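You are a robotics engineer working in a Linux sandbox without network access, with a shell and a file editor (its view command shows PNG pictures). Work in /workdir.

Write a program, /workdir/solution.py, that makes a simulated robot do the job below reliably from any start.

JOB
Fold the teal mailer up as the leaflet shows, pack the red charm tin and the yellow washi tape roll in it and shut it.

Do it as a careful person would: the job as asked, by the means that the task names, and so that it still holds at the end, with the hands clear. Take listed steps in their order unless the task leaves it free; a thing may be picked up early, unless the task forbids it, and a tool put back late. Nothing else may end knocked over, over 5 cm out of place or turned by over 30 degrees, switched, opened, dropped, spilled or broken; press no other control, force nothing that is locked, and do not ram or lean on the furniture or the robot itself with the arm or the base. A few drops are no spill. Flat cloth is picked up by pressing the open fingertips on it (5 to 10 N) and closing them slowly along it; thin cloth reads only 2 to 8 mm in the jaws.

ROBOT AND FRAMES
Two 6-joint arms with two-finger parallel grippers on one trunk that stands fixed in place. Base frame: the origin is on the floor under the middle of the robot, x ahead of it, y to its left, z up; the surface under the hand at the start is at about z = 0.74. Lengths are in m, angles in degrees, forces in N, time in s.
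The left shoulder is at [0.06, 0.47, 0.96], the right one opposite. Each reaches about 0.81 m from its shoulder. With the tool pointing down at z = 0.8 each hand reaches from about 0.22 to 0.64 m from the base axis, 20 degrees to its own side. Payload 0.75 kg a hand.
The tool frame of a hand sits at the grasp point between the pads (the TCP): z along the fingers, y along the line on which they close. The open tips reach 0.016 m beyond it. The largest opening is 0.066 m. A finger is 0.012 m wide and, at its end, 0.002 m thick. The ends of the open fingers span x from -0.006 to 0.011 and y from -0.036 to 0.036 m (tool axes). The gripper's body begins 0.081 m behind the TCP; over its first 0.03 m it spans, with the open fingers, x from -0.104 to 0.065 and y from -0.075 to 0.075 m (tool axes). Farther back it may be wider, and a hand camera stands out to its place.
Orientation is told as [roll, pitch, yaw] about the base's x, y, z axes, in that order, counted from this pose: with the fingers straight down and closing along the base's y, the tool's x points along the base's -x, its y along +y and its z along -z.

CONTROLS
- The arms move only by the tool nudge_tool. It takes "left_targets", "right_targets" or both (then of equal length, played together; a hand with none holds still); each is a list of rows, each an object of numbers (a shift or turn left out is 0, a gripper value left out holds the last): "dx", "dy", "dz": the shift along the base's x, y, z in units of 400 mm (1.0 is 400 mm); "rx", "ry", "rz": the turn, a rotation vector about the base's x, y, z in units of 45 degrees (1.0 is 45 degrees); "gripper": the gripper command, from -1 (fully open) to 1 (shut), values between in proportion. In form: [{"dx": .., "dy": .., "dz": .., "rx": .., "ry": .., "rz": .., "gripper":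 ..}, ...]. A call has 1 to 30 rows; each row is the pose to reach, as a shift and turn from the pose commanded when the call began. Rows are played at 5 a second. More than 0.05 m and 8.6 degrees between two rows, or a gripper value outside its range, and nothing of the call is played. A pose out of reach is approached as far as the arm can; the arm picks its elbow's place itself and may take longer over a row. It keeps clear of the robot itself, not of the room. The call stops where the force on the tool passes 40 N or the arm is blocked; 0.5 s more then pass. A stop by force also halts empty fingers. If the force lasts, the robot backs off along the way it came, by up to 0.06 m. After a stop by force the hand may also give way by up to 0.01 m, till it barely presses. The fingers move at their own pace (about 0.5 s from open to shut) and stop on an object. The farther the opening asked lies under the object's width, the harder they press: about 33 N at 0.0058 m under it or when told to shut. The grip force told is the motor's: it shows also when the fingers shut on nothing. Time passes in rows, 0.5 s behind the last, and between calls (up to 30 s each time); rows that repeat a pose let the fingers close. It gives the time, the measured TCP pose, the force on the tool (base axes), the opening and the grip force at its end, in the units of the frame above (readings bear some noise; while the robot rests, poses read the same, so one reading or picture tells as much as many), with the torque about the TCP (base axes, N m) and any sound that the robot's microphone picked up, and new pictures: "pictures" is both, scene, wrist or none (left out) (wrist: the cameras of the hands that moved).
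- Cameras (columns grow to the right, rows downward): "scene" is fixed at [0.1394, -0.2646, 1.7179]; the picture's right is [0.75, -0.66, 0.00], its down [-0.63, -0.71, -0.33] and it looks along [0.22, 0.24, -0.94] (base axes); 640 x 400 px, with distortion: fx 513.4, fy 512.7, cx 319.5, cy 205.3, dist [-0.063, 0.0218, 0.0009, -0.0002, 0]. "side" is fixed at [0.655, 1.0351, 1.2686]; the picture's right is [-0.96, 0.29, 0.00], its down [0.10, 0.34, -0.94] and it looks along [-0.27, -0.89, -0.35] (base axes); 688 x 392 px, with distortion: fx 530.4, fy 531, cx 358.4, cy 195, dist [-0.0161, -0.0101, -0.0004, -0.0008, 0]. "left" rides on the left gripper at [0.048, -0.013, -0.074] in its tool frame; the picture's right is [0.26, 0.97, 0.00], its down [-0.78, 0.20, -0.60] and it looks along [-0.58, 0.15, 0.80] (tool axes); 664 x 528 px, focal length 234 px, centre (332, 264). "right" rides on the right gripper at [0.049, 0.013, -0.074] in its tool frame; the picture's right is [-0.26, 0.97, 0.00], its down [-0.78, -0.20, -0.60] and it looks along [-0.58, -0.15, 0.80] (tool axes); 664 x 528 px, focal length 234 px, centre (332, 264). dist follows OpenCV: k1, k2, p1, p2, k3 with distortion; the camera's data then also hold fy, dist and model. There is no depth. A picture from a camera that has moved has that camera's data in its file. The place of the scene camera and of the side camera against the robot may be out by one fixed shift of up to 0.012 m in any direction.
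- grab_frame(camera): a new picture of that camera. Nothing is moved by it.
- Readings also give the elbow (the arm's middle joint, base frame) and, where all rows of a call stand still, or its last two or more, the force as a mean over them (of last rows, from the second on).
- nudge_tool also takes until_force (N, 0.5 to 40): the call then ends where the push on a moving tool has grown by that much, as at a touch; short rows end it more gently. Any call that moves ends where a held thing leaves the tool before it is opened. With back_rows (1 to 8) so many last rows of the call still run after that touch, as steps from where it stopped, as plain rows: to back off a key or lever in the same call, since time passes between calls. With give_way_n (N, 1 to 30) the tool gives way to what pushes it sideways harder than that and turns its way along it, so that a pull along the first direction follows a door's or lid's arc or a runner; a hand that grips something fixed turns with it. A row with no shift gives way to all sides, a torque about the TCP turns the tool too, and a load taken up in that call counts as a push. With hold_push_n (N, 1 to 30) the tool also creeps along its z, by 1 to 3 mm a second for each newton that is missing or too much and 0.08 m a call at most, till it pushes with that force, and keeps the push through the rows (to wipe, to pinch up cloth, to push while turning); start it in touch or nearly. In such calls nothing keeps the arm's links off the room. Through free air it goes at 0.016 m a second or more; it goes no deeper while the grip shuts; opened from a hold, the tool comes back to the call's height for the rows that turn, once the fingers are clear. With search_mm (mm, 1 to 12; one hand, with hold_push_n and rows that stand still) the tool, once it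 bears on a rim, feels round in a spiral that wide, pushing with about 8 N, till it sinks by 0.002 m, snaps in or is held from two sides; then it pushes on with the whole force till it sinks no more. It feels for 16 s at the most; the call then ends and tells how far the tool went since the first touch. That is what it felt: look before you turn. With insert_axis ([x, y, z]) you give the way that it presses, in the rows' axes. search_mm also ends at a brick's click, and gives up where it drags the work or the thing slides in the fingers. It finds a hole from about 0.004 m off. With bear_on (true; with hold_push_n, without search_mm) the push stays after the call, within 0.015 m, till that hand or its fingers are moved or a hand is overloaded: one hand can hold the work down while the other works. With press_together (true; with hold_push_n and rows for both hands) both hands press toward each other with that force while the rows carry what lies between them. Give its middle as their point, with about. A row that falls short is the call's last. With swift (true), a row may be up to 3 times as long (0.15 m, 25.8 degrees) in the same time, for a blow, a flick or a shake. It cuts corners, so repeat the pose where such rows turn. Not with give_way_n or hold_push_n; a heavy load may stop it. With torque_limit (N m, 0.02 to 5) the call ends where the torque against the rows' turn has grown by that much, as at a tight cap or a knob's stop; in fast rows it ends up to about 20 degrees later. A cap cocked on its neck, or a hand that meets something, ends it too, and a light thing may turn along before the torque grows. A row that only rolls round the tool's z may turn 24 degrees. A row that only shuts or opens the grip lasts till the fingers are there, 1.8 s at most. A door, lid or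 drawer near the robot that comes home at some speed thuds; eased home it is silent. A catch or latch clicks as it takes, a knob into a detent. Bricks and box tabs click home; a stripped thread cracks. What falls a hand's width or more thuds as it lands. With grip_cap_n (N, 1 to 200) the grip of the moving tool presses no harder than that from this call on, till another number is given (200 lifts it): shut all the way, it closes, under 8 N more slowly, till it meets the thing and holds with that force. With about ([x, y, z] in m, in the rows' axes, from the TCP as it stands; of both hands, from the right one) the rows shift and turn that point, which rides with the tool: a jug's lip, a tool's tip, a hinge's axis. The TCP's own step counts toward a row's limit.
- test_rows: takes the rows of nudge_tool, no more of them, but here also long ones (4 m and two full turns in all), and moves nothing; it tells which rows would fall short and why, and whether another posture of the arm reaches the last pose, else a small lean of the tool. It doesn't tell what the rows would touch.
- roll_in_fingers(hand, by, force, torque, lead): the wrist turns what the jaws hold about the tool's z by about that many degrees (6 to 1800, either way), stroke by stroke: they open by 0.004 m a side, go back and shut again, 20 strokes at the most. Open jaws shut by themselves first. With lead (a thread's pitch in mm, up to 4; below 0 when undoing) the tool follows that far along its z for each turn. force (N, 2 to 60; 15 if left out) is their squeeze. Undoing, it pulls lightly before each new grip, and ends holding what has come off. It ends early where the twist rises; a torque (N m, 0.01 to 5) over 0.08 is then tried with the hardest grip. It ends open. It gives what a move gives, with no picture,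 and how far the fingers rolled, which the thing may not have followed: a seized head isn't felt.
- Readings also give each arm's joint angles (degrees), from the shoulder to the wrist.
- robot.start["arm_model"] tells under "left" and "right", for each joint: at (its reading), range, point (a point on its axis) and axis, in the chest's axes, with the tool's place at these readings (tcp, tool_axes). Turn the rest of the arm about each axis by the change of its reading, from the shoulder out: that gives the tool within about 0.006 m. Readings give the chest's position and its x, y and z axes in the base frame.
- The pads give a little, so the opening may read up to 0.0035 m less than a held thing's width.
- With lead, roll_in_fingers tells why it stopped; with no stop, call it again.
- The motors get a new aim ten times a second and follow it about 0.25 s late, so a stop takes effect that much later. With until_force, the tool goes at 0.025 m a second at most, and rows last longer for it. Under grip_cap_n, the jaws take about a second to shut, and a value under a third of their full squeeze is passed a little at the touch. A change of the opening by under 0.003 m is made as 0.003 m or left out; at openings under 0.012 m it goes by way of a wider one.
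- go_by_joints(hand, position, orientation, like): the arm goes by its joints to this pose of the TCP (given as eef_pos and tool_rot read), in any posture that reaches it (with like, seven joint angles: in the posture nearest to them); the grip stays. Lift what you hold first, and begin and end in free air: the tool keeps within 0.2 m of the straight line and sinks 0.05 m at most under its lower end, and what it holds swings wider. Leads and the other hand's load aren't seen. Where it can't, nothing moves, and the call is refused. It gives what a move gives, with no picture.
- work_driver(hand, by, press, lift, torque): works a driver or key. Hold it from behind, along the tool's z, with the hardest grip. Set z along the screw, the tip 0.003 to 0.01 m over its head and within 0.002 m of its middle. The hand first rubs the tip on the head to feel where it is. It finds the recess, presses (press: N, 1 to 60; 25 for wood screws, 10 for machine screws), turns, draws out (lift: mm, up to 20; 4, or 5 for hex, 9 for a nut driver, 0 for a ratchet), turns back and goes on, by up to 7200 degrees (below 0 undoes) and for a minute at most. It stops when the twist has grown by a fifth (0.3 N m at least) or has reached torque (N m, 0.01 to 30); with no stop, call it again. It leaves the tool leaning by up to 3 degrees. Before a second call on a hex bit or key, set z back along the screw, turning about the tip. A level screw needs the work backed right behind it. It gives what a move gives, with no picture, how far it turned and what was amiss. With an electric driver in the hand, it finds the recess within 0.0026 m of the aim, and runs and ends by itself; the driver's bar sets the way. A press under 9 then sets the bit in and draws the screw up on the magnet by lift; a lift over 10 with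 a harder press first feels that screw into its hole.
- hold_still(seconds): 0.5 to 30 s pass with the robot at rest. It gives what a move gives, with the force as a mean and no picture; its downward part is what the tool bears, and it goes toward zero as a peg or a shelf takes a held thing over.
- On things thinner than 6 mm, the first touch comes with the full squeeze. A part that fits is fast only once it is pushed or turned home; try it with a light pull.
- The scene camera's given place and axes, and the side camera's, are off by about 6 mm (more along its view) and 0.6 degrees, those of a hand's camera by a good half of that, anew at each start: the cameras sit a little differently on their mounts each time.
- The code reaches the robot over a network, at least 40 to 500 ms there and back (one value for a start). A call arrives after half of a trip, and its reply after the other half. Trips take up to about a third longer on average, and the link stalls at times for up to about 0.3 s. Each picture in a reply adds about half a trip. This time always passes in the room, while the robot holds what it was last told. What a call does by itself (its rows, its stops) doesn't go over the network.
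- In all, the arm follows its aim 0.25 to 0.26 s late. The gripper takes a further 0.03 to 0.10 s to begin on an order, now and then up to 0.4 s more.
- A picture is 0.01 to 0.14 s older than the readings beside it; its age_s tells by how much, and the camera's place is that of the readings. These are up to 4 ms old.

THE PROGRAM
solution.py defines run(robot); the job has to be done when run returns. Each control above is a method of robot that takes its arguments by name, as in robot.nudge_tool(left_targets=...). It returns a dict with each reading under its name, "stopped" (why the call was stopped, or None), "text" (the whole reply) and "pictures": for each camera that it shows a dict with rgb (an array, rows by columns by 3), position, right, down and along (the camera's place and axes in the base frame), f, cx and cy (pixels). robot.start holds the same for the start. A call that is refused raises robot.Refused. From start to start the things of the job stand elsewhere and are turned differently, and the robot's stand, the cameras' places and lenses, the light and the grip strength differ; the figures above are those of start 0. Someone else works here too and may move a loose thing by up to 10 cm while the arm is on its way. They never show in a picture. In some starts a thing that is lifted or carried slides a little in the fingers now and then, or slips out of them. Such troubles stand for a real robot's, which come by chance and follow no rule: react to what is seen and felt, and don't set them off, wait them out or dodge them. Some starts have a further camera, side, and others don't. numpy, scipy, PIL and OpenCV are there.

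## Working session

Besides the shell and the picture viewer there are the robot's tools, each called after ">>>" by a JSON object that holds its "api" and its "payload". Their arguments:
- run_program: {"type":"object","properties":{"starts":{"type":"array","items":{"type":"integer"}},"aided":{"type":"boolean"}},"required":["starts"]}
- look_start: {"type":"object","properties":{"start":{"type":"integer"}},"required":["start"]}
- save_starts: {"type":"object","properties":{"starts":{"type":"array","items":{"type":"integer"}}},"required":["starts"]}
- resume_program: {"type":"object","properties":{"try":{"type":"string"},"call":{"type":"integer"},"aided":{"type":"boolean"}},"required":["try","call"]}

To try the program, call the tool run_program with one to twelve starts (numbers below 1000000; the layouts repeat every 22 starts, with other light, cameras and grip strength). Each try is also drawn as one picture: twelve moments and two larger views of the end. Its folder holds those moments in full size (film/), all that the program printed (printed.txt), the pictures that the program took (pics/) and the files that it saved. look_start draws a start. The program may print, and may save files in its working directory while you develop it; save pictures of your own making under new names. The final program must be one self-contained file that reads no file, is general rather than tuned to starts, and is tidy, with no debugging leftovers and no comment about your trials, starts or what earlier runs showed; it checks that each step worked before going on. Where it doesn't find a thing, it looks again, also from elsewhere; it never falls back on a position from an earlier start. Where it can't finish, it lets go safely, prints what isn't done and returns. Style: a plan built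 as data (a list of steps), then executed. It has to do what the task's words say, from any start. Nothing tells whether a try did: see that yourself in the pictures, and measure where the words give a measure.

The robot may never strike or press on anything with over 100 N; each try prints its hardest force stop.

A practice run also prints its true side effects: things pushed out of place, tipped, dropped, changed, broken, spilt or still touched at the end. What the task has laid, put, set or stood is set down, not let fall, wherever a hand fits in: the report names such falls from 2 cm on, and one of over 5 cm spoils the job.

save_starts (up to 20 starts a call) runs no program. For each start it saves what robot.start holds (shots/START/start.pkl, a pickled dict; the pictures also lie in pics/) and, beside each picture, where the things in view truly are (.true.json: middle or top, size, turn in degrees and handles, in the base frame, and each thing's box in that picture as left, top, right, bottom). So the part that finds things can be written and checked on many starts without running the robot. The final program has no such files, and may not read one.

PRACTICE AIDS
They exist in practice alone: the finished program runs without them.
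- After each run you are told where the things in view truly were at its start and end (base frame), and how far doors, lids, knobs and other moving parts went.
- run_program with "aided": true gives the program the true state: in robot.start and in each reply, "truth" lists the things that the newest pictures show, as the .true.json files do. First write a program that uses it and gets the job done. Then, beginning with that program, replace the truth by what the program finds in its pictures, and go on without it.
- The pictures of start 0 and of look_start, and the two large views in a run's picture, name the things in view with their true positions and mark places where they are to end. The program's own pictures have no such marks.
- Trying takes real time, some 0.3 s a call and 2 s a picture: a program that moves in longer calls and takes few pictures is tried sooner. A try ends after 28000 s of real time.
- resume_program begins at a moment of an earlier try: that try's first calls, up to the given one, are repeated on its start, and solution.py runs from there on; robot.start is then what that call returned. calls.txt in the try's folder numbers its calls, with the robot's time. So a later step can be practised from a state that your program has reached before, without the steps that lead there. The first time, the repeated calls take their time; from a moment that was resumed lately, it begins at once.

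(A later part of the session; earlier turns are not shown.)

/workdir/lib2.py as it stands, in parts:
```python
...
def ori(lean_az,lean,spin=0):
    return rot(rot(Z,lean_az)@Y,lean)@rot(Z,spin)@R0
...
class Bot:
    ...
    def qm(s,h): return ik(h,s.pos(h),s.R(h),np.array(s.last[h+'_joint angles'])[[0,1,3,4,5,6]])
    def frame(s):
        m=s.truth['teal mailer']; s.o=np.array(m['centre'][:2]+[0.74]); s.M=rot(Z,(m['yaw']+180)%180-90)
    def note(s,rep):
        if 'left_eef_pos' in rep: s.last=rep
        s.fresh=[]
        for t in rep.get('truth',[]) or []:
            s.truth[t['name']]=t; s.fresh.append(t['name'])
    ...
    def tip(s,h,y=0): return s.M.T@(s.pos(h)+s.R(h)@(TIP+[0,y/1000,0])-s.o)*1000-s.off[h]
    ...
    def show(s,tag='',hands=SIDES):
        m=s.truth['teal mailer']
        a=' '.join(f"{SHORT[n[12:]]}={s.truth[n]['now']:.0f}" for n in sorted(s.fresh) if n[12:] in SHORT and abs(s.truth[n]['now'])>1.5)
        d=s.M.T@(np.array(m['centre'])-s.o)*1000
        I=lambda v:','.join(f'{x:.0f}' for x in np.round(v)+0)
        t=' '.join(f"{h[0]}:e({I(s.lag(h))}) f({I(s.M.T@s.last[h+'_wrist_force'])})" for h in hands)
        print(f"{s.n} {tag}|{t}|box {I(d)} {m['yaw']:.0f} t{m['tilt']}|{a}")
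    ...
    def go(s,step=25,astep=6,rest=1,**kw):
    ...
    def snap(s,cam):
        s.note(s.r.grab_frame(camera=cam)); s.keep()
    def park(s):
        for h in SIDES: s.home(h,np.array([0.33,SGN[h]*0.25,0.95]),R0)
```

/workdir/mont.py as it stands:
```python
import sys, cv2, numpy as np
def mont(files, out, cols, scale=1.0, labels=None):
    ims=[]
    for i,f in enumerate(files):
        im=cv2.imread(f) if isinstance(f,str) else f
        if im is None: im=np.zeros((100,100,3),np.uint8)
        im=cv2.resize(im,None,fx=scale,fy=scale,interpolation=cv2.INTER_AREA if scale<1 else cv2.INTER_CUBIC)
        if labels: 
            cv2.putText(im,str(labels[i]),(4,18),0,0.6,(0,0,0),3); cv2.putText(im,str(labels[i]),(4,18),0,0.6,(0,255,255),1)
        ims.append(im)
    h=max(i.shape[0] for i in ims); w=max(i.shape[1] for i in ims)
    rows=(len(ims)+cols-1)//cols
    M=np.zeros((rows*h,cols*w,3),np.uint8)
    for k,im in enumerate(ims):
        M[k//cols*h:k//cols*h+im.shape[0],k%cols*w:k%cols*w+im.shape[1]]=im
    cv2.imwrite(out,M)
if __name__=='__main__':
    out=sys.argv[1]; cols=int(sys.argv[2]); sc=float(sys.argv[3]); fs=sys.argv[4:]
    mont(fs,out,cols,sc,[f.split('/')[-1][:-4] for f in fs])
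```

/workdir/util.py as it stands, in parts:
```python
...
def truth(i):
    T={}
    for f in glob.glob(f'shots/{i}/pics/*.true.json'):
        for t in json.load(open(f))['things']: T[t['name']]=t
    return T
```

>>> {"api": "run_program", "payload": {"starts": [4], "aided": true}}

```text
start 4: the program ran to its end; ended at 79 s after 32 calls; force stops 0; side effects: swap box is still touched; picture: runs/011_start4/film.png
truly, at the start (base frame, m): teal mailer middle [0.344, 0.051, 0.741], turned -91.0 degrees; red charm tin middle [0.48, -0.298, 0.749], turned -87.0 degrees; teal mailer inside top [0.348, 0.051, 0.743], turned -91.0 degrees; yellow washi tape roll middle [0.433, 0.339, 0.748], turned -84.0 degrees; teal mailer right inner wall middle [0.342, -0.132, 0.741], turned to 0.0 degrees (shut 90.0, open 0.0); teal mailer right wall top middle [0.342, -0.1, 0.741], turned to 0.0 degrees (shut 90.0, open 0.0); teal mailer right outer wall middle [0.343, -0.067, 0.741], turned to -0.0 degrees (shut 90.0, open 0.0); teal mailer right front ear middle [0.258, -0.058, 0.741], turned to -0.0 degrees (shut 90.0, open 0.0); teal mailer right back ear middle [0.427, -0.06, 0.741], turned to 0.0 degrees (shut 90.0, open 0.0); teal mailer left inner wall middle [0.346, 0.234, 0.741], turned to 0.0 degrees (shut 90.0, open 0.0); teal mailer left wall top middle [0.345, 0.202, 0.741], turned to 0.0 degrees (shut 90.0, open 0.0); teal mailer left outer wall middle [0.345, 0.169, 0.741], turned to -0.0 degrees (shut 90.0, open 0.0); teal mailer left back ear middle [0.43, 0.16, 0.741], turned to 0.0 degrees (shut 90.0, open 0.0); teal mailer left front ear middle [0.26, 0.162, 0.741], turned to -0.0 degrees (shut 90.0, open 0.0); teal mailer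 front wall middle [0.258, 0.052, 0.741], turned to 0.0 degrees (shut 90.0, open 0.0); teal mailer right lid wing middle [0.514, -0.049, 0.741], turned to 0.0 degrees (shut 90.0, open 0.0)
truly, at the end (base frame, m): teal mailer middle [0.391, 0.002, 0.741], turned -90.0 degrees; red charm tin middle [0.48, -0.298, 0.749], turned -87.0 degrees; teal mailer inside top [0.395, 0.002, 0.743], turned -90.0 degrees; yellow washi tape roll middle [0.433, 0.339, 0.748], turned -84.0 degrees; teal mailer left outer wall middle [0.391, 0.12, 0.742], turned to 0.0 degrees (shut 90.0, open 0.0); teal mailer left back ear middle [0.476, 0.112, 0.742], turned to 0.1 degrees (shut 90.0, open 0.0); teal mailer right front ear middle [0.307, -0.108, 0.742], turned to 0.0 degrees (shut 90.0, open 0.0); teal mailer front wall middle [0.305, 0.002, 0.742], turned to 1.1 degrees (shut 90.0, open 0.0); teal mailer left wall top middle [0.391, 0.153, 0.742], turned to -0.0 degrees (shut 90.0, open 0.0); teal mailer back wall middle [0.477, 0.002, 0.741], turned to 0.0 degrees (shut 90.0, open 0.0); teal mailer left inner wall middle [0.391, 0.185, 0.742], turned to -0.0 degrees (shut 90.0, open 0.0); teal mailer right outer wall middle [0.391, -0.116, 0.742], turned to 0.1 degrees (shut 90.0, open 0.0); teal mailer left front ear middle [0.306, 0.112, 0.742], turned to 0.0 degrees (shut 90.0, open 0.0); teal mailer right wall top middle [0.391, -0.149, 0.742], turned to -0.1 degrees (shut 90.0, open 0.0); teal mailer left lid wing middle [0.562, 0.101, 0.742], turned to 0.0 degrees (shut 90.0, open 0.0); teal mailer lid middle [0.562, 0.002, 0.742], turned to -0.0 degrees (shut 90.0, open 0.0)
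truly, parts that move: teal mailer right inner wall turns from 90 (shut) to 0 (open) degrees: 0 at the start, 0 to 0 on the way, -0 at the end; teal mailer right wall top turns from 90 (shut) to 0 (open) degrees: 0 at the start, -0.1 to 0 on the way, -0.1 at the end; teal mailer right outer wall turns from 90 (shut) to 0 (open) degrees: -0 at the start, -0 to 0.2 on the way, 0.1 at the end; teal mailer right front ear turns from 90 (shut) to 0 (open) degrees: -0 at the start, -0 to -0 on the way, 0 at the end; teal mailer right back ear turns from 90 (shut) to 0 (open) degrees: 0 at the start, 0 to 0.5 on the way, 0.4 at the end; teal mailer left inner wall turns from 90 (shut) to 0 (open) degrees: 0 at the start, 0 to 0 on the way, -0 at the end; teal mailer left wall top turns from 90 (shut) to 0 (open) degrees: 0 at the start, 0 to 0 on the way, -0 at the end; teal mailer left outer wall turns from 90 (shut) to 0 (open) degrees: -0 at the start, -0 to -0 on the way, 0 at the end
4 a|l:e(1,1,1) f(-5,5,2) r:e(0,0,0) f(5,4,0)|box 0,0,1 -91 t0|
5 a|l:e(-1,1,-1) f(1,-1,4) r:e(0,0,0) f(6,5,0)|box 0,0,1 -91 t0|
6 press|l:e(2,-2,9) f(-8,10,21) r:e(0,-1,0) f(6,5,-1)|box 3,-4,1 -91 t0|
7 drag|l:e(2,-2,9) f(-11,11,16) r:e(0,-1,0) f(5,4,0)|box 44,-45,1 -91 t0|
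8 above|l:e(2,-3,9) f(-7,9,15) r:e(1,-3,0) f(-4,-7,1)|box 1,-1,1 -91 t0|
9 above|l:e(2,-3,9) f(-9,8,16) r:e(-1,-1,-2) f(1,2,3)|box 1,-1,1 -91 t0|
10 touch|l:e(2,-3,9) f(-7,8,15) r:e(-1,0,3) f(-3,-6,13)|box 1,-1,1 -91 t0|
12 in|l:e(2,-3,9) f(-6,7,14) r:e(-11,6,1) f(-9,-11,6)|box 1,-1,1 -91 t0|
13 arc 10|l:e(3,-3,9) f(-5,5,12) r:e(1,2,1) f(0,0,-6)|box 3,-2,1 -90 t0|
14 arc 20|l:e(4,-3,9) f(-6,6,14) r:e(-1,2,0) f(0,0,-6)|box 4,-2,1 -90 t0|
15 arc 30|l:e(4,-3,9) f(-5,5,14) r:e(-1,2,-1) f(0,0,-6)|box 4,-2,1 -90 t0|
16 arc 40|l:e(4,-3,9) f(-5,5,14) r:e(-1,2,0) f(0,-1,-6)|box 4,-2,1 -90 t0|
19 u -80|l:e(4,-3,9) f(-5,5,14) r:e(0,2,0) f(-5,-9,1)|box 4,-2,1 -90 t0|
20 u -70|l:e(4,-3,9) f(-4,5,14) r:e(-1,3,1) f(-5,-9,2)|box 4,-2,1 -90 t0|
21 u -60|l:e(4,-3,9) f(-4,5,13) r:e(0,2,1) f(-6,-9,2)|box 4,-2,1 -90 t0|
22 release|l:e(4,-3,9) f(-4,4,13) r:e(0,0,0) f(5,10,-3)|box 4,-2,1 -90 t0|
23 u -50|l:e(4,-3,9) f(-3,4,14) r:e(-1,2,1) f(-5,-9,1)|box 4,-2,1 -90 t0|
24 release|l:e(4,-4,9) f(-3,4,14) r:e(-1,0,0) f(6,11,-3)|box 4,-2,1 -90 t0|
25 u -35|l:e(4,-4,9) f(-3,3,13) r:e(0,2,0) f(-6,-9,1)|box 4,-3,1 -90 t0|
26 release|l:e(4,-4,9) f(-3,4,13) r:e(0,0,-1) f(5,10,-4)|box 4,-3,1 -90 t0|
27 u -20|l:e(4,-4,9) f(-3,3,13) r:e(0,1,0) f(-8,-10,2)|box 4,-3,1 -90 t0|
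28 release|l:e(4,-4,9) f(-3,3,13) r:e(-1,0,-1) f(5,10,-4)|box 4,-3,1 -90 t0|
29 u -15|l:e(4,-4,9) f(-3,3,12) r:e(0,2,1) f(-7,-9,2)|box 4,-3,1 -90 t0|
30 release|l:e(4,-4,9) f(-2,3,13) r:e(-1,0,0) f(6,11,-4)|box 4,-3,1 -90 t0|
30 wait|l:e(4,-4,9) f(-1,3,12) r:e(-2,0,3) f(2,4,-2)|box 4,-3,1 -90 t0|
```

```bash
cd /workdir; ls -ld --time-style=full-iso runs/* | cut -c44-; ls -l --time-style=full-iso e*.py | cut -c35-; p=runs/011_start4/pics; ls $p | grep png | tr '\n' ' '; python3 mont.py v/a.png 2 1.0 $(ls $p/*right.png | tail -1) $(ls $p/*side.png | tail -2|head -1)
```

```text
:18:22.726334400 +0000 runs/003_start16
:21:22.814326312 +0000 runs/004_start19
:25:23.194315517 +0000 runs/005_start19
:28:22.086307483 +0000 runs/006_start19
:31:25.578299243 +0000 runs/007_start19
:36:50.194284665 +0000 runs/008_start19
:40:25.654274989 +0000 runs/009_start4
:40:23.474275087 +0000 runs/009_start9
:48:42.042252696 +0000 runs/010_start4
:48:56.286252057 +0000 runs/010_start9
:54:29.050237113 +0000 runs/011_start4
-12-26 20:16:29.938339465 +0000 e1.py
-12-26 20:20:10.442329562 +0000 e2.py
-12-26 20:28:52.555016057 +0000 e3.py
-12-26 20:50:25.970248029 +0000 e4.py
-12-26 20:37:20.970283283 +0000 e5.py
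-12-26 20:41:06.774273142 +0000 e6.py
000_left.png 000_right.png 000_scene.png 000_side.png 003_scene.png 013_right.png 021_side.png 022_scene.png 042_side.png 
```

View /workdir/v/a.png

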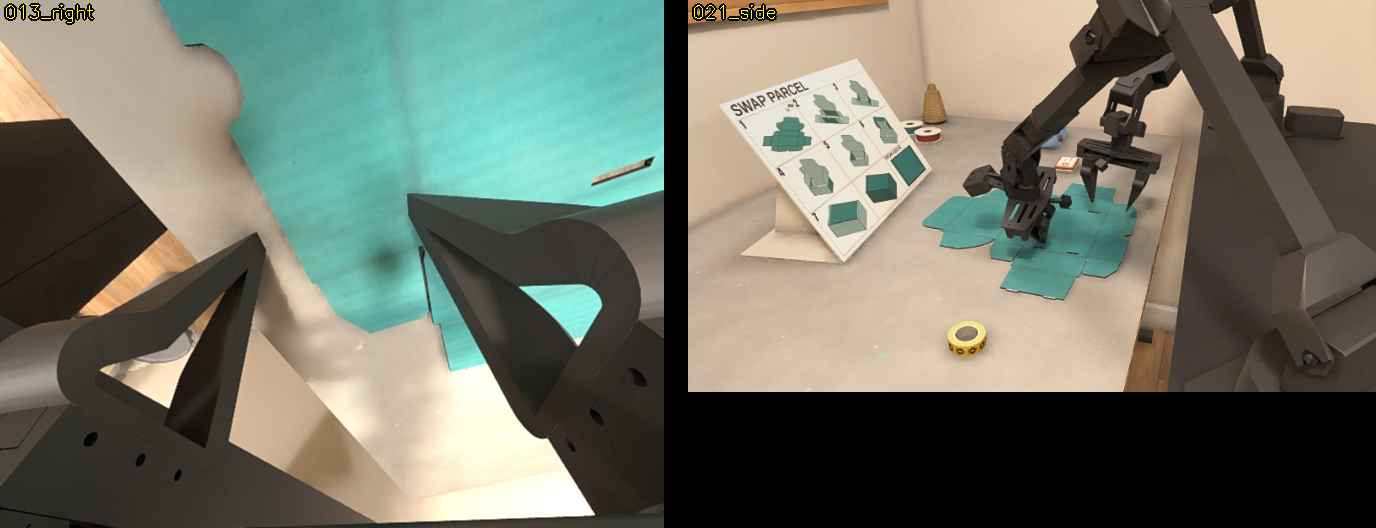

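```bash
cd /workdir
cat > e4.py <<'E'
def run(robot):
    b=Bot(robot); b.park(); b.snap('scene'); print(os.getcwd())
    import re
    m=re.findall(r'start(\d+)',os.getcwd()); var=int(m[-1])//22 if m else int(robot.start['pictures']['scene']['f']*10)%3
    lean=[8,18,28][var%3]; print('lean',lean)
    RL=ori(90,20); RR=ori(180,lean,-90); yy=-33
    b.go(left=((30,65,20),RL,1),learn=True)
    b.go(left=((30,65,-8),RL,1),step=7)
    b.go(left=((100,20,-8),RL,1),step=12); b.show('drag'); b.frame()
    b.go(right=((-128,-50,90),RR,-1,yy),learn=True)
    def arc(a,r): return ((-56.5-r*np.cos(np.radians(a)),-50,r*np.sin(np.radians(a))),RR,-1,yy)
    for pre in (20,35):
        b.go(right=((-128,-50,20),RR,-1,yy),learn=True,step=15); b.frame()
        b.go(right=((-126,-50,-4),RR,-1,yy),step=6); b.show('touch'); b.off['right'][2]+=b.tip('right',yy)[2]
        b.go(right=((-116+pre,-50,-1),RR,-1,yy),step=4); b.show('in')
        for z in (2,5,10,20):
            b.go(right=((-116+pre,-50,z),RR,-1,yy),step=1.5); b.show(f'z {z}',['right'])
        if b.truth['teal mailer front wall']['now']>8: break
    else: return
    b.snap('side'); b.snap('scene')
    for u in (-85,-70,-60):
        b.go(right=((u,-50,32),RR,-1,yy),step=5); b.show(f'u {u}',['right'])
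    b.go(right=((-115,-50,32),RR,-1,yy),step=15); b.show('release',[])
    for u,z in ((-50,32),(-35,32),(-20,25),(-15,12)):
        b.go(right=[((-50,-50,32),RR,-1,yy),((u,-50,z),RR,-1,yy)],step=15); b.show(f'u {u}',['right'])
        b.go(right=[((-50,-50,32),RR,-1,yy),((-115,-50,32),RR,-1,yy)],step=15); b.show('release',[])
    b.note(robot.hold_still(seconds=8)); b.show('wait',[]); b.snap('side')
E
cat lib2.py e4.py > solution.py
```

```text
(no output)
```

>>> {"api": "run_program", "payload": {"starts": [4,26,48], "aided": true}}

```text
start 4: the program ran to its end; ended at 39 s after 21 calls; force stops 0; side effects: swap box is still touched; picture: runs/012_start4/film.png
truly, at the start (base frame, m): teal mailer middle [0.344, 0.051, 0.741], turned -91.0 degrees; red charm tin middle [0.48, -0.298, 0.749], turned -87.0 degrees; teal mailer inside top [0.348, 0.051, 0.743], turned -91.0 degrees; yellow washi tape roll middle [0.433, 0.339, 0.748], turned -84.0 degrees; teal mailer right inner wall middle [0.342, -0.132, 0.741], turned to 0.0 degrees (shut 90.0, open 0.0); teal mailer right wall top middle [0.342, -0.1, 0.741], turned to 0.0 degrees (shut 90.0, open 0.0); teal mailer right outer wall middle [0.343, -0.067, 0.741], turned to -0.0 degrees (shut 90.0, open 0.0); teal mailer right front ear middle [0.258, -0.058, 0.741], turned to -0.0 degrees (shut 90.0, open 0.0); teal mailer right back ear middle [0.427, -0.06, 0.741], turned to 0.0 degrees (shut 90.0, open 0.0); teal mailer left inner wall middle [0.346, 0.234, 0.741], turned to 0.0 degrees (shut 90.0, open 0.0); teal mailer left wall top middle [0.345, 0.202, 0.741], turned to 0.0 degrees (shut 90.0, open 0.0); teal mailer left outer wall middle [0.345, 0.169, 0.741],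 turned to -0.0 degrees (shut 90.0, open 0.0); teal mailer left back ear middle [0.43, 0.16, 0.741], turned to 0.0 degrees (shut 90.0, open 0.0); teal mailer left front ear middle [0.26, 0.162, 0.741], turned to -0.0 degrees (shut 90.0, open 0.0); teal mailer front wall middle [0.258, 0.052, 0.741], turned to 0.0 degrees (shut 90.0, open 0.0); teal mailer right lid wing middle [0.514, -0.049, 0.741], turned to 0.0 degrees (shut 90.0, open 0.0)
truly, at the end (base frame, m): teal mailer middle [0.432, 0.004, 0.741], turned -82.0 degrees; red charm tin middle [0.48, -0.298, 0.749], turned -87.0 degrees; teal mailer inside top [0.436, 0.005, 0.743], turned -82.0 degrees; yellow washi tape roll middle [0.433, 0.339, 0.748], turned -84.0 degrees; teal mailer left outer wall middle [0.416, 0.121, 0.742], turned to 0.0 degrees (shut 90.0, open 0.0); teal mailer front wall middle [0.347, -0.008, 0.742], turned to 0.8 degrees (shut 90.0, open 0.0); teal mailer right front ear middle [0.363, -0.116, 0.742], turned to 0.5 degrees (shut 90.0, open 0.0); teal mailer left back ear middle [0.501, 0.125, 0.742], turned to 0.1 degrees (shut 90.0, open 0.0); teal mailer back wall middle [0.517, 0.016, 0.741], turned to 0.0 degrees (shut 90.0, open 0.0); teal mailer left wall top middle [0.411, 0.154, 0.742], turned to 0.0 degrees (shut 90.0, open 0.0); teal mailer right outer wall middle [0.448, -0.113, 0.742], turned to 0.1 degrees (shut 90.0, open 0.0); teal mailer left inner wall middle [0.407, 0.186, 0.742], turned to 0.0 degrees (shut 90.0, open 0.0); teal mailer right wall top middle [0.453, -0.145, 0.742], turned to -0.0 degrees (shut 90.0, open 0.0); teal mailer left front ear middle [0.333, 0.101, 0.742], turned to 0.0 degrees (shut 90.0, open 0.0); teal mailer left lid wing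 middle [0.588, 0.125, 0.742], turned to 0.0 degrees (shut 90.0, open 0.0); teal mailer lid middle [0.601, 0.028, 0.742], turned to -0.0 degrees (shut 90.0, open 0.0)
truly, parts that move: teal mailer right inner wall turns from 90 (shut) to 0 (open) degrees: 0 at the start, -0.1 to 0 on the way, -0.1 at the end; teal mailer right wall top turns from 90 (shut) to 0 (open) degrees: 0 at the start, -0.1 to 0 on the way, -0 at the end; teal mailer right outer wall turns from 90 (shut) to 0 (open) degrees: -0 at the start, -0 to 0.3 on the way, 0.1 at the end; teal mailer right front ear turns from 90 (shut) to 0 (open) degrees: -0 at the start, -0 to 0.5 on the way, 0.5 at the end; teal mailer right back ear turns from 90 (shut) to 0 (open) degrees: 0 at the start, 0 to 0.6 on the way, 0.6 at the end; teal mailer left inner wall turns from 90 (shut) to 0 (open) degrees: 0 at the start, 0 to 0 on the way, 0 at the end; teal mailer left wall top turns from 90 (shut) to 0 (open) degrees: 0 at the start, 0 to 0 on the way, 0 at the end; teal mailer left outer wall turns from 90 (shut) to 0 (open) degrees: -0 at the start, -0 to -0 on the way, 0 at the end
/workdir/runs/012_start4
lean 8
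6 drag|l:e(-2,-8,12) f(-12,11,19) r:e(0,-1,0) f(5,4,0)|box 60,-48,1 -92 t0|
9 touch|l:e(-1,-8,12) f(-9,5,16) r:e(-2,-2,3) f(-4,-6,14)|box 0,0,1 -92 t0|
10 in|l:e(0,-9,12) f(-7,5,15) r:e(-20,7,0) f(-12,-12,10)|box 1,0,1 -92 t0|
11 z 2|r:e(-12,4,-2) f(1,8,-5)|box 7,0,2 -90 t0|
12 z 5|r:e(-11,3,-4) f(0,3,-7)|box 8,0,1 -90 t0|
13 z 10|r:e(0,0,-1) f(0,1,-5)|box 9,0,1 -89 t0|
14 z 20|r:e(0,1,0) f(2,4,-6)|box 9,0,1 -89 t0|
16 touch|l:e(4,-7,12) f(-4,3,13) r:e(-4,1,4) f(-7,-11,16)|box 0,0,1 -89 t0|
17 in|l:e(8,-3,12) f(-2,3,12) r:e(-28,11,0) f(-17,-13,10)|box 6,2,1 -88 t0|
18 z 2|r:e(-13,3,-2) f(-8,-7,-3)|box 17,4,1 -83 t0|
19 z 5|r:e(-12,2,-4) f(-6,-4,-6)|box 18,4,2 -83 t0|F=2
20 z 10|r:e(-11,2,-7) f(-1,2,-8)|box 18,3,2 -82 t0|F=4
21 z 20|r:e(-1,0,-1) f(-1,0,-6)|box 19,3,1 -82 t0|

start 26: the program ran to its end; ended at 36 s after 21 calls; force stops 1, the hardest at 40 N; side effects: swap box is still touched; picture: runs/012_start26/film.png
truly, at the start (base frame, m): teal mailer middle [0.344, 0.051, 0.741], turned -91.0 degrees; red charm tin middle [0.48, -0.298, 0.749], turned -87.0 degrees; teal mailer inside top [0.348, 0.051, 0.743], turned -91.0 degrees; yellow washi tape roll middle [0.433, 0.339, 0.748], turned -84.0 degrees; teal mailer left inner wall middle [0.346, 0.234, 0.741], turned to 0.0 degrees (shut 90.0, open 0.0); teal mailer left wall top middle [0.345, 0.202, 0.741], turned to 0.0 degrees (shut 90.0, open 0.0); teal mailer left back ear middle [0.43, 0.16, 0.741], turned to 0.0 degrees (shut 90.0, open 0.0); teal mailer left outer wall middle [0.345, 0.169, 0.741], turned to -0.0 degrees (shut 90.0, open 0.0); teal mailer left lid wing middle [0.516, 0.148, 0.741], turned to 0.0 degrees (shut 90.0, open 0.0); teal mailer left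 front ear middle [0.26, 0.162, 0.741], turned to -0.0 degrees (shut 90.0, open 0.0); teal mailer back wall middle [0.43, 0.05, 0.741], turned to -0.0 degrees (shut 90.0, open 0.0); teal mailer lid middle [0.514, 0.049, 0.741], turned to -0.0 degrees (shut 90.0, open 0.0); teal mailer right front ear middle [0.258, -0.058, 0.741], turned to -0.0 degrees (shut 90.0, open 0.0); teal mailer right wall top middle [0.342, -0.1, 0.741], turned to 0.0 degrees (shut 90.0, open 0.0); teal mailer right outer wall middle [0.343, -0.067, 0.741], turned to -0.0 degrees (shut 90.0, open 0.0); teal mailer right inner wall middle [0.342, -0.132, 0.741], turned to 0.0 degrees (shut 90.0, open 0.0)
truly, at the end (base frame, m): teal mailer middle [0.358, 0.038, 0.741], turned -91.0 degrees; red charm tin middle [0.48, -0.298, 0.749], turned -87.0 degrees; teal mailer inside top [0.362, 0.038, 0.743], turned -91.0 degrees; yellow washi tape roll middle [0.433, 0.339, 0.748], turned -84.0 degrees; teal mailer left outer wall middle [0.36, 0.156, 0.742], turned to 0.0 degrees (shut 90.0, open 0.0); teal mailer left back ear middle [0.444, 0.147, 0.742], turned to 0.1 degrees (shut 90.0, open 0.0); teal mailer back wall middle [0.444, 0.037, 0.742], turned to 0.0 degrees (shut 90.0, open 0.0); teal mailer left wall top middle [0.36, 0.189, 0.742], turned to -0.0 degrees (shut 90.0, open 0.0); teal mailer right front ear middle [0.271, -0.07, 0.742], turned to 0.0 degrees (shut 90.0, open 0.0); teal mailer front wall middle [0.272, 0.04, 0.742], turned to 0.3 degrees (shut 90.0, open 0.0); teal mailer left inner wall middle [0.361, 0.222, 0.742], turned to -0.0 degrees (shut 90.0, open 0.0); teal mailer left front ear middle [0.275, 0.15, 0.742], turned to 0.0 degrees (shut 90.0, open 0.0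); teal mailer right outer wall middle [0.356, -0.08, 0.742], turned to 0.2 degrees (shut 90.0, open 0.0); teal mailer right wall top middle [0.355, -0.112, 0.742], turned to -0.1 degrees (shut 90.0, open 0.0); teal mailer left lid wing middle [0.531, 0.134, 0.742], turned to 0.0 degrees (shut 90.0, open 0.0); teal mailer lid middle [0.528, 0.036, 0.742], turned to -0.0 degrees (shut 90.0, open 0.0)
truly, parts that move: teal mailer left inner wall turns from 90 (shut) to 0 (open) degrees: 0 at the start, 0 to 0 on the way, -0 at the end; teal mailer left wall top turns from 90 (shut) to 0 (open) degrees: 0 at the start, 0 to 0 on the way, -0 at the end; teal mailer left back ear turns from 90 (shut) to 0 (open) degrees: 0 at the start, 0 to 0.1 on the way, 0.1 at the end; teal mailer left outer wall turns from 90 (shut) to 0 (open) degrees: -0 at the start, -0 to 0.1 on the way, 0 at the end; teal mailer left lid wing turns from 90 (shut) to 0 (open) degrees: 0 at the start, 0 to 0 on the way, 0 at the end; teal mailer left front ear turns from 90 (shut) to 0 (open) degrees: -0 at the start, -0 to -0 on the way, 0 at the end; teal mailer back wall turns from 90 (shut) to 0 (open) degrees: -0 at the start, -0 to -0 on the way, 0 at the end; teal mailer lid turns from 90 (shut) to 0 (open) degrees: -0 at the start, -0 to -0 on the way, -0 at the end
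/workdir/runs/012_start26
lean 18
  STOPPED stopped in row 4 (left hand): the force on the tool passed its limit at 40 N (the readings are from after the stop); the commanded pose is now the measured one
6 drag|l:e(0,0,0) f(5,-5,-1) r:e(0,0,0) f(3,2,1)|box 14,-14,1 -91 t0|
  ! right hand out of reach, approached as far as the arm can: row 4 (row 4: joint 6 at its end (1 is at the shoulder); short by 0.015 m and 1.0 degrees)
  STOPPED None
  ! right hand out of reach, approached as far as the arm can: row 5 (row 5: joint 6 at its end (1 is at the shoulder); short by 0.006 m and 1.0 degrees)
  STOPPED None
9 touch|l:e(0,0,0) f(4,-2,0) r:e(0,0,0) f(0,0,3)|box 0,0,1 -91 t0|
10 in|l:e(0,0,0) f(4,-3,0) r:e(1,-2,-1) f(-4,-9,2)|box 0,0,1 -91 t0|
11 z 2|r:e(2,0,1) f(1,2,-5)|box 0,0,1 -91 t0|
12 z 5|r:e(3,2,3) f(3,7,-5)|box 0,0,1 -91 t0|
13 z 10|r:e(3,0,0) f(1,1,-6)|box 0,0,1 -91 t0|
14 z 20|r:e(2,-1,0) f(1,0,-6)|box 0,0,1 -91 t0|
  ! right hand out of reach, approached as far as the arm can: row 1 (row 1: joint 6 at its end (1 is at the shoulder); short by 0.011 m and 1.0 degrees)
  STOPPED None
16 touch|l:e(0,1,0) f(2,-2,1) r:e(0,0,0) f(-1,-1,0)|box 0,0,1 -91 t0|
17 in|l:e(0,1,0) f(1,-1,0) r:e(-2,4,3) f(-4,-9,1)|box 0,0,1 -91 t0|
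18 z 2|r:e(-1,3,2) f(1,4,-4)|box 0,0,1 -91 t0|
19 z 5|r:e(-1,3,1) f(0,1,-5)|box 0,0,1 -91 t0|
20 z 10|r:e(-1,2,0) f(-1,1,-6)|box 0,0,1 -91 t0|
21 z 20|r:e(-2,1,0) f(0,0,-5)|box 0,0,1 -91 t0|

start 48: the program ran to its end; ended at 37 s after 21 calls; force stops 0; side effects: swap box is still touched; picture: runs/012_start48/film.png
truly, at the start (base frame, m): teal mailer middle [0.344, 0.051, 0.741], turned -91.0 degrees; red charm tin middle [0.48, -0.298, 0.749], turned -87.0 degrees; teal mailer inside top [0.348, 0.051, 0.743], turned -91.0 degrees; yellow washi tape roll middle [0.433, 0.339, 0.748], turned -84.0 degrees; teal mailer right inner wall middle [0.342, -0.132, 0.741], turned to 0.0 degrees (shut 90.0, open 0.0); teal mailer right wall top middle [0.342, -0.1, 0.741], turned to 0.0 degrees (shut 90.0, open 0.0); teal mailer right back ear middle [0.427, -0.06, 0.741], turned to 0.0 degrees (shut 90.0, open 0.0); teal mailer right outer wall middle [0.343, -0.067, 0.741], turned to -0.0 degrees (shut 90.0, open 0.0); teal mailer right lid wing middle [0.514, -0.049, 0.741], turned to 0.0 degrees (shut 90.0, open 0.0); teal mailer right front ear middle [0.258, -0.058, 0.741], turned to -0.0 degrees (shut 90.0, open 0.0); teal mailer back wall middle [0.43, 0.05, 0.741], turned to -0.0 degrees (shut 90.0, open 0.0); teal mailer lid middle [0.514, 0.049, 0.741], turned to -0.0 degrees (shut 90.0, open 0.0); teal mailer front wall middle [0.258, 0.052, 0.741], turned to 0.0 degrees (shut 90.0, open 0.0); teal mailer left inner wall middle [0.346, 0.234, 0.741], turned to 0.0 degrees (shut 90.0, open 0.0); teal mailer left wall top middle [0.345, 0.202, 0.741], turned to 0.0 degrees (shut 90.0, open 0.0); teal mailer left outer wall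 middle [0.345, 0.169, 0.741], turned to -0.0 degrees (shut 90.0, open 0.0)
truly, at the end (base frame, m): teal mailer middle [0.405, 0.0, 0.741], turned -92.0 degrees; red charm tin middle [0.48, -0.298, 0.749], turned -87.0 degrees; teal mailer inside top [0.409, 0.0, 0.743], turned -92.0 degrees; yellow washi tape roll middle [0.433, 0.339, 0.748], turned -84.0 degrees; teal mailer left back ear middle [0.494, 0.107, 0.742], turned to 0.1 degrees (shut 90.0, open 0.0); teal mailer left outer wall middle [0.41, 0.118, 0.742], turned to 0.0 degrees (shut 90.0, open 0.0); teal mailer back wall middle [0.492, -0.003, 0.741], turned to 0.0 degrees (shut 90.0, open 0.0); teal mailer left wall top middle [0.411, 0.151, 0.742], turned to 0.0 degrees (shut 90.0, open 0.0); teal mailer left inner wall middle [0.412, 0.183, 0.742], turned to -0.0 degrees (shut 90.0, open 0.0); teal mailer left front ear middle [0.325, 0.113, 0.742], turned to 0.0 degrees (shut 90.0, open 0.0); teal mailer left lid wing middle [0.58, 0.092, 0.742], turned to 0.1 degrees (shut 90.0, open 0.0); teal mailer front wall middle [0.32, 0.003, 0.742], turned to 0.3 degrees (shut 90.0, open 0.0); teal mailer lid middle [0.576, -0.006, 0.742], turned to -0.0 degrees (shut 90.0, open 0.0); teal mailer right back ear middle [0.486, -0.113, 0.742], turned to 0.5 degrees (shut 90.0, open 0.0); teal mailer right front ear middle [0.317, -0.107, 0.742], turned to 0.5 degrees (shut 90.0, open 0.0); teal mailer right outer wall middle [0.401, -0.118, 0.742], turned to 0.3 degrees (shut 90.0, open 0.0)
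truly, parts that move: teal mailer right inner wall turns from 90 (shut) to 0 (open) degrees: 0 at the start, 0 to 0 on the way, 0 at the end; teal mailer right wall top turns from 90 (shut) to 0 (open) degrees: 0 at the start, -0.1 to 0 on the way, -0.1 at the end; teal mailer right back ear turns from 90 (shut) to 0 (open) degrees: 0 at the start, 0 to 0.5 on the way, 0.5 at the end; teal mailer right outer wall turns from 90 (shut) to 0 (open) degrees: -0 at the start, -0 to 0.3 on the way, 0.3 at the end; teal mailer right lid wing turns from 90 (shut) to 0 (open) degrees: 0 at the start, 0 to 0.3 on the way, 0.3 at the end; teal mailer right front ear turns from 90 (shut) to 0 (open) degrees: -0 at the start, -0 to 0.5 on the way, 0.5 at the end; teal mailer back wall turns from 90 (shut) to 0 (open) degrees: -0 at the start, -0 to -0 on the way, 0 at the end; teal mailer lid turns from 90 (shut) to 0 (open) degrees: -0 at the start, -0 to -0 on the way, -0 at the end
/workdir/runs/012_start48
lean 28
6 drag|l:e(-1,-8,12) f(-12,9,17) r:e(-1,-1,-1) f(5,5,0)|box 61,-49,1 -92 t0|
  ! right hand out of reach, approached as far as the arm can: row 16 (row 16: joint 6 at its end (1 is at the shoulder); short by 0.013 m and 6.0 degrees)
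  STOPPED None
  ! right hand out of reach, approached as far as the arm can: row 1 (row 1: joint 6 at its end (1 is at the shoulder); short by 0.007 m and 1.0 degrees)
  STOPPED None
  ! right hand out of reach, approached as far as the arm can: row 2 (row 2: joint 6 at its end (1 is at the shoulder); short by 0.007 m and 1.0 degrees)
  STOPPED None
9 touch|l:e(0,-9,12) f(-12,9,17) r:e(0,0,0) f(-1,-4,1)|box 0,0,1 -92 t0|
  ! right hand out of reach, approached as far as the arm can: row 7 (row 7: joint 6 at its end (1 is at the shoulder); short by 0.004 m and 2.0 degrees)
  STOPPED None
10 in|l:e(1,-9,12) f(-11,8,16) r:e(0,0,0) f(-4,-9,0)|box 0,0,1 -92 t0|
  ! right hand out of reach, approached as far as the arm can: row 5 (row 5: joint 6 at its end (1 is at the shoulder); short by 0.003 m and 2.0 degrees)
  STOPPED None
11 z 2|r:e(0,0,0) f(-3,-9,1)|box 1,-1,1 -92 t0|
  ! right hand out of reach, approached as far as the arm can: row 4 (row 4: joint 6 at its end (1 is at the shoulder); short by 0.005 m and 1.0 degrees)
  STOPPED None
12 z 5|r:e(0,0,0) f(0,-2,-1)|box 1,-1,1 -92 t0|
  ! right hand out of reach, approached as far as the arm can: row 4 (row 4: joint 6 at its end (1 is at the shoulder); short by 0.003 m and 1.0 degrees)
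  STOPPED None
13 z 10|r:e(0,0,0) f(3,10,-2)|box 1,-1,1 -92 t0|
14 z 20|r:e(4,-1,11) f(2,6,-4)|box 1,-1,1 -92 t0|
  ! right hand out of reach, approached as far as the arm can: row 1 (row 1: joint 6 at its end (1 is at the shoulder); short by 0.013 m and 1.0 degrees)
  STOPPED None
  ! right hand out of reach, approached as far as the arm can: row 2 (row 2: joint 6 at its end (1 is at the shoulder); short by 0.007 m and 0.0 degrees)
  STOPPED None
16 touch|l:e(1,-9,12) f(-9,6,15) r:e(0,0,0) f(3,8,-2)|box 0,0,1 -92 t0|
17 in|l:e(1,-10,12) f(-8,5,15) r:e(-2,2,9) f(-2,-6,-2)|box 0,0,1 -92 t0|
18 z 2|r:e(-1,4,15) f(0,1,-5)|box 0,0,1 -92 t0|
19 z 5|r:e(-1,5,14) f(0,0,-5)|box 0,0,1 -92 t0|
20 z 10|r:e(-1,5,14) f(0,0,-6)|box 0,0,1 -92 t0|
21 z 20|r:e(-1,4,14) f(-1,1,-5)|box 0,0,1 -92 t0|
```

```bash
cd /workdir
cat > e4.py <<'E'
def run(robot):
    b=Bot(robot); b.park(); b.snap('scene')
    RL=ori(90,15); RR=ori(-90,12); yy=-33
    b.go(left=((0,30,20),RL,1),right=((0,-226,60),RR,-1,yy),learn=True)
    b.go(left=((0,30,-8),RL,1),right=((0,-226,20),RR,-1,yy),step=7); b.frame()
    b.go(right=((0,-224,-4),RR,-1,yy),step=6); b.show('touch'); b.off['right'][2]+=b.tip('right',yy)[2]
    def J(): print('     dq',b.qm('right')-b.q['right'],b.dir['right'],b.qm('left')-b.q['left'])
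    def arc(a,r): return ((0,-88-r*np.cos(np.radians(a)),r*np.sin(np.radians(a))),RR,-1,yy)
    b.go(right=((0,-197,-1),RR,-1,yy),step=4); b.show('in'); J()
    for a in (3,6,10,15,20,30,40,50):
        b.go(right=arc(a,109),step=4); b.show(f'a {a}',['right']); J()
    b.snap('side')
    b.go(right=arc(50,160),step=15); b.show('release',[]); b.snap('side')
    b.go(right=[((0,-240,60),RR,-1,yy),((0,-230,8),RR,-1,yy)]); 
    b.go(right=((0,-228,1),RR,-1,yy),step=4); b.show('down',['right'])
    for v,z in ((-200,2),(-180,10),(-150,30),(-120,45),(-90,45)):
        b.go(right=((0,v,z),RR,-1,yy),step=8); b.show(f'v {v}',['right']); J()
    b.snap('side')
    b.go(right=((0,-220,45),RR,-1,yy),step=15); b.show('release',[]); b.snap('side')
E
cat lib2.py e4.py > solution.py
```

```text
(no output)
```

>>> {"api": "run_program", "payload": {"starts": [4], "aided": true}}

```text
start 4: the program ran to its end; ended at 41 s after 28 calls; force stops 1, the hardest at 40 N; side effects: none; picture: runs/013_start4/film.png
truly, at the start (base frame, m): teal mailer middle [0.344, 0.051, 0.741], turned -91.0 degrees; red charm tin middle [0.48, -0.298, 0.749], turned -87.0 degrees; teal mailer inside top [0.348, 0.051, 0.743], turned -91.0 degrees; yellow washi tape roll middle [0.433, 0.339, 0.748], turned -84.0 degrees; teal mailer right inner wall middle [0.342, -0.132, 0.741], turned to 0.0 degrees (shut 90.0, open 0.0); teal mailer right wall top middle [0.342, -0.1, 0.741], turned to 0.0 degrees (shut 90.0, open 0.0); teal mailer right outer wall middle [0.343, -0.067, 0.741], turned to -0.0 degrees (shut 90.0, open 0.0); teal mailer right front ear middle [0.258, -0.058, 0.741], turned to -0.0 degrees (shut 90.0, open 0.0); teal mailer right back ear middle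 [0.427, -0.06, 0.741], turned to 0.0 degrees (shut 90.0, open 0.0); teal mailer left inner wall middle [0.346, 0.234, 0.741], turned to 0.0 degrees (shut 90.0, open 0.0); teal mailer left wall top middle [0.345, 0.202, 0.741], turned to 0.0 degrees (shut 90.0, open 0.0); teal mailer left outer wall middle [0.345, 0.169, 0.741], turned to -0.0 degrees (shut 90.0, open 0.0); teal mailer left back ear middle [0.43, 0.16, 0.741], turned to 0.0 degrees (shut 90.0, open 0.0); teal mailer left front ear middle [0.26, 0.162, 0.741], turned to -0.0 degrees (shut 90.0, open 0.0); teal mailer front wall middle [0.258, 0.052, 0.741], turned to 0.0 degrees (shut 90.0, open 0.0); teal mailer right lid wing middle [0.514, -0.049, 0.741], turned to 0.0 degrees (shut 90.0, open 0.0)
truly, at the end (base frame, m): teal mailer middle [0.352, 0.053, 0.742], turned -90.0 degrees; red charm tin middle [0.48, -0.298, 0.749], turned -87.0 degrees; teal mailer inside top [0.356, 0.053, 0.743], turned -90.0 degrees; yellow washi tape roll middle [0.433, 0.339, 0.748], turned -84.0 degrees; teal mailer right inner wall middle [0.353, -0.13, 0.744], turned to -0.7 degrees (shut 90.0, open 0.0); teal mailer right wall top middle [0.353, -0.098, 0.742], turned to 3.6 degrees (shut 90.0, open 0.0); teal mailer front wall middle [0.267, 0.053, 0.742], turned to 0.3 degrees (shut 90.0, open 0.0); teal mailer back wall middle [0.439, 0.054, 0.742], turned to 0.0 degrees (shut 90.0, open 0.0); teal mailer left outer wall middle [0.352, 0.171, 0.742], turned to 0.1 degrees (shut 90.0, open 0.0); teal mailer right outer wall middle [0.353, -0.065, 0.742], turned to 0.1 degrees (shut 90.0, open 0.0); teal mailer left front ear middle [0.267, 0.163, 0.742], turned to 0.0 degrees (shut 90.0, open 0.0); teal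 mailer left back ear middle [0.437, 0.163, 0.742], turned to 0.0 degrees (shut 90.0, open 0.0); teal mailer left wall top middle [0.352, 0.204, 0.742], turned to -0.0 degrees (shut 90.0, open 0.0); teal mailer right front ear middle [0.268, -0.057, 0.742], turned to 0.0 degrees (shut 90.0, open 0.0); teal mailer right back ear middle [0.437, -0.056, 0.742], turned to 0.0 degrees (shut 90.0, open 0.0); teal mailer left inner wall middle [0.352, 0.236, 0.742], turned to -0.0 degrees (shut 90.0, open 0.0)
truly, parts that move: teal mailer right inner wall turns from 90 (shut) to 0 (open) degrees: 0 at the start, -2 to 14.1 on the way, -0.7 at the end; teal mailer right wall top turns from 90 (shut) to 0 (open) degrees: 0 at the start, 0 to 14.9 on the way, 3.6 at the end; teal mailer right outer wall turns from 90 (shut) to 0 (open) degrees: -0 at the start, -0 to 13.1 on the way, 0.1 at the end; teal mailer right front ear turns from 90 (shut) to 0 (open) degrees: -0 at the start, -0 to -0 on the way, 0 at the end; teal mailer right back ear turns from 90 (shut) to 0 (open) degrees: 0 at the start, 0 to 0 on the way, 0 at the end; teal mailer left inner wall turns from 90 (shut) to 0 (open) degrees: 0 at the start, 0 to 0 on the way, -0 at the end; teal mailer left wall top turns from 90 (shut) to 0 (open) degrees: 0 at the start, 0 to 0 on the way, -0 at the end; teal mailer left outer wall turns from 90 (shut) to 0 (open) degrees: -0 at the start, -0 to 0.3 on the way, 0.1 at the end
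in|l:e(5,-6,12) f(-7,10,21) r:e(6,-13,0) f(-8,-15,15)|box 1,-1,1 -91 t0|
     dq [-1.6 -0.3  0.3 -0.8  1.2  1.1] [ 1.  1. -1. -1.  1.  1.] [-0.  -1.  -0.7  0.2  0.5  0.1]
8 a 3|r:e(6,-11,-3) f(0,-6,-7)|box 1,-1,1 -90 t0|
     dq [-1.2  0.2  0.1 -1.2  0.7 -0. ] [ 1. -1. -1. -1.  1.  1.] [-0.  -1.  -0.8  0.2  0.6  0.2]
9 a 6|r:e(6,-11,-3) f(0,-4,-6)|box 1,-1,1 -90 t0|iR=2 oR=2 tR=2
     dq [-1.2  0.2  0.1 -1.2  0.6  0.1] [ 1. -1. -1. -1.  1.  1.] [-0.  -1.  -0.8  0.2  0.6  0.2]
10 a 10|r:e(6,-11,-2) f(-1,-6,-6)|box 1,-1,1 -90 t0|iR=5 oR=3 tR=5
     dq [-1.2  0.   0.1 -1.3  0.7  0.2] [ 1. -1. -1. -1.  1.  1.] [-0.  -1.  -0.8  0.2  0.6  0.2]
11 a 15|r:e(6,-10,-1) f(0,-6,-4)|box 1,-1,1 -90 t0|iR=9 oR=4 tR=9
     dq [-1.1 -0.   0.1 -1.3  0.6  0.2] [ 1. -1. -1. -1.  1.  1.] [-0.  -1.  -0.8  0.2  0.6  0.2]
12 a 20|r:e(6,-10,-1) f(2,-5,-4)|box 1,-1,1 -90 t0|iR=11 oR=6 tR=12
     dq [-1.2 -0.1  0.2 -1.   0.5 -0.2] [ 1. -1. -1. -1.  1.  1.] [-0.  -1.  -0.8  0.2  0.6  0.2]
13 a 30|r:e(6,-9,1) f(2,-3,-5)|box 1,-1,1 -91 t0|iR=14 oR=13 tR=15
     dq [-1.1 -0.3  0.3 -0.7  0.4 -0.2] [ 1. -1. -1. -1.  1.  1.] [-0.  -1.  -0.8  0.2  0.6  0.2]
14 a 40|r:e(0,-1,0) f(0,-1,-6)|box 1,-2,1 -91 t0|iR=-2 tR=3
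     dq [-0.  -0.1  0.2 -0.3  0.   0.1] [ 1. -1. -1. -1.  1.  1.] [-0.  -1.  -0.8  0.1  0.5  0.3]
15 a 50|r:e(-1,-1,-1) f(-5,-7,0)|box 1,-2,1 -91 t0|iR=-2 tR=3
     dq [ 0.2 -0.2  0.5 -0.4 -0.5  0.3] [ 1.  1. -1. -1.  1.  1.] [-0.  -0.9 -0.9  0.2  0.4  0.1]
17 release||box 2,-2,1 -91 t0|iR=-2 tR=3
20 down|r:e(0,0,0) f(-5,-5,4)|box 2,-2,1 -91 t0|iR=-2 tR=3
21 v -200|r:e(1,-8,-2) f(-9,-13,5)|box 2,-2,1 -90 t0|iR=-2 tR=2
     dq [-0.7  0.   0.4 -0.8  0.7  0.3] [ 1.  1. -1. -1.  1.  1.] [-0.  -0.9 -1.   0.2  0.5  0.2]
  STOPPED stopped in row 4 (left hand): the force on the tool passed its limit at 40 N (the readings are from after the stop); the commanded pose is now the measured one
22 v -180|r:e(0,0,0) f(5,6,1)|box 5,3,2 -89 t0|tR=3
     dq [0. 0. 0. 0. 0. 0.] [0. 0. 0. 0. 0. 0.] [0. 0. 0. 0. 0. 0.]
23 v -150|r:e(2,1,7) f(-6,-7,2)|box 5,7,2 -90 t0|tR=4
     dq [-0.  -0.9  0.2 -0.  -0.2 -0.4] [ 1.  1. -1. -1.  1.  1.] [-0.  -0.   0.1 -0.  -0.1 -0.2]
24 v -120|r:e(2,2,7) f(-6,-8,1)|box 5,7,2 -90 t0|tR=4
     dq [-0.  -0.9  0.2  0.1 -0.3 -0.2] [ 1.  1. -1. -1.  1.  1.] [-0.   0.   0.1 -0.  -0.2 -0.1]
25 v -90|r:e(1,0,7) f(-6,-9,1)|box 5,7,2 -90 t0|tR=4
     dq [-0.  -1.   0.6 -0.  -0.5 -0.2] [ 1.  1. -1. -1.  1.  1.] [-0.   0.   0.1  0.1 -0.1 -0.2]
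27 release||box 5,7,2 -90 t0|tR=4
```

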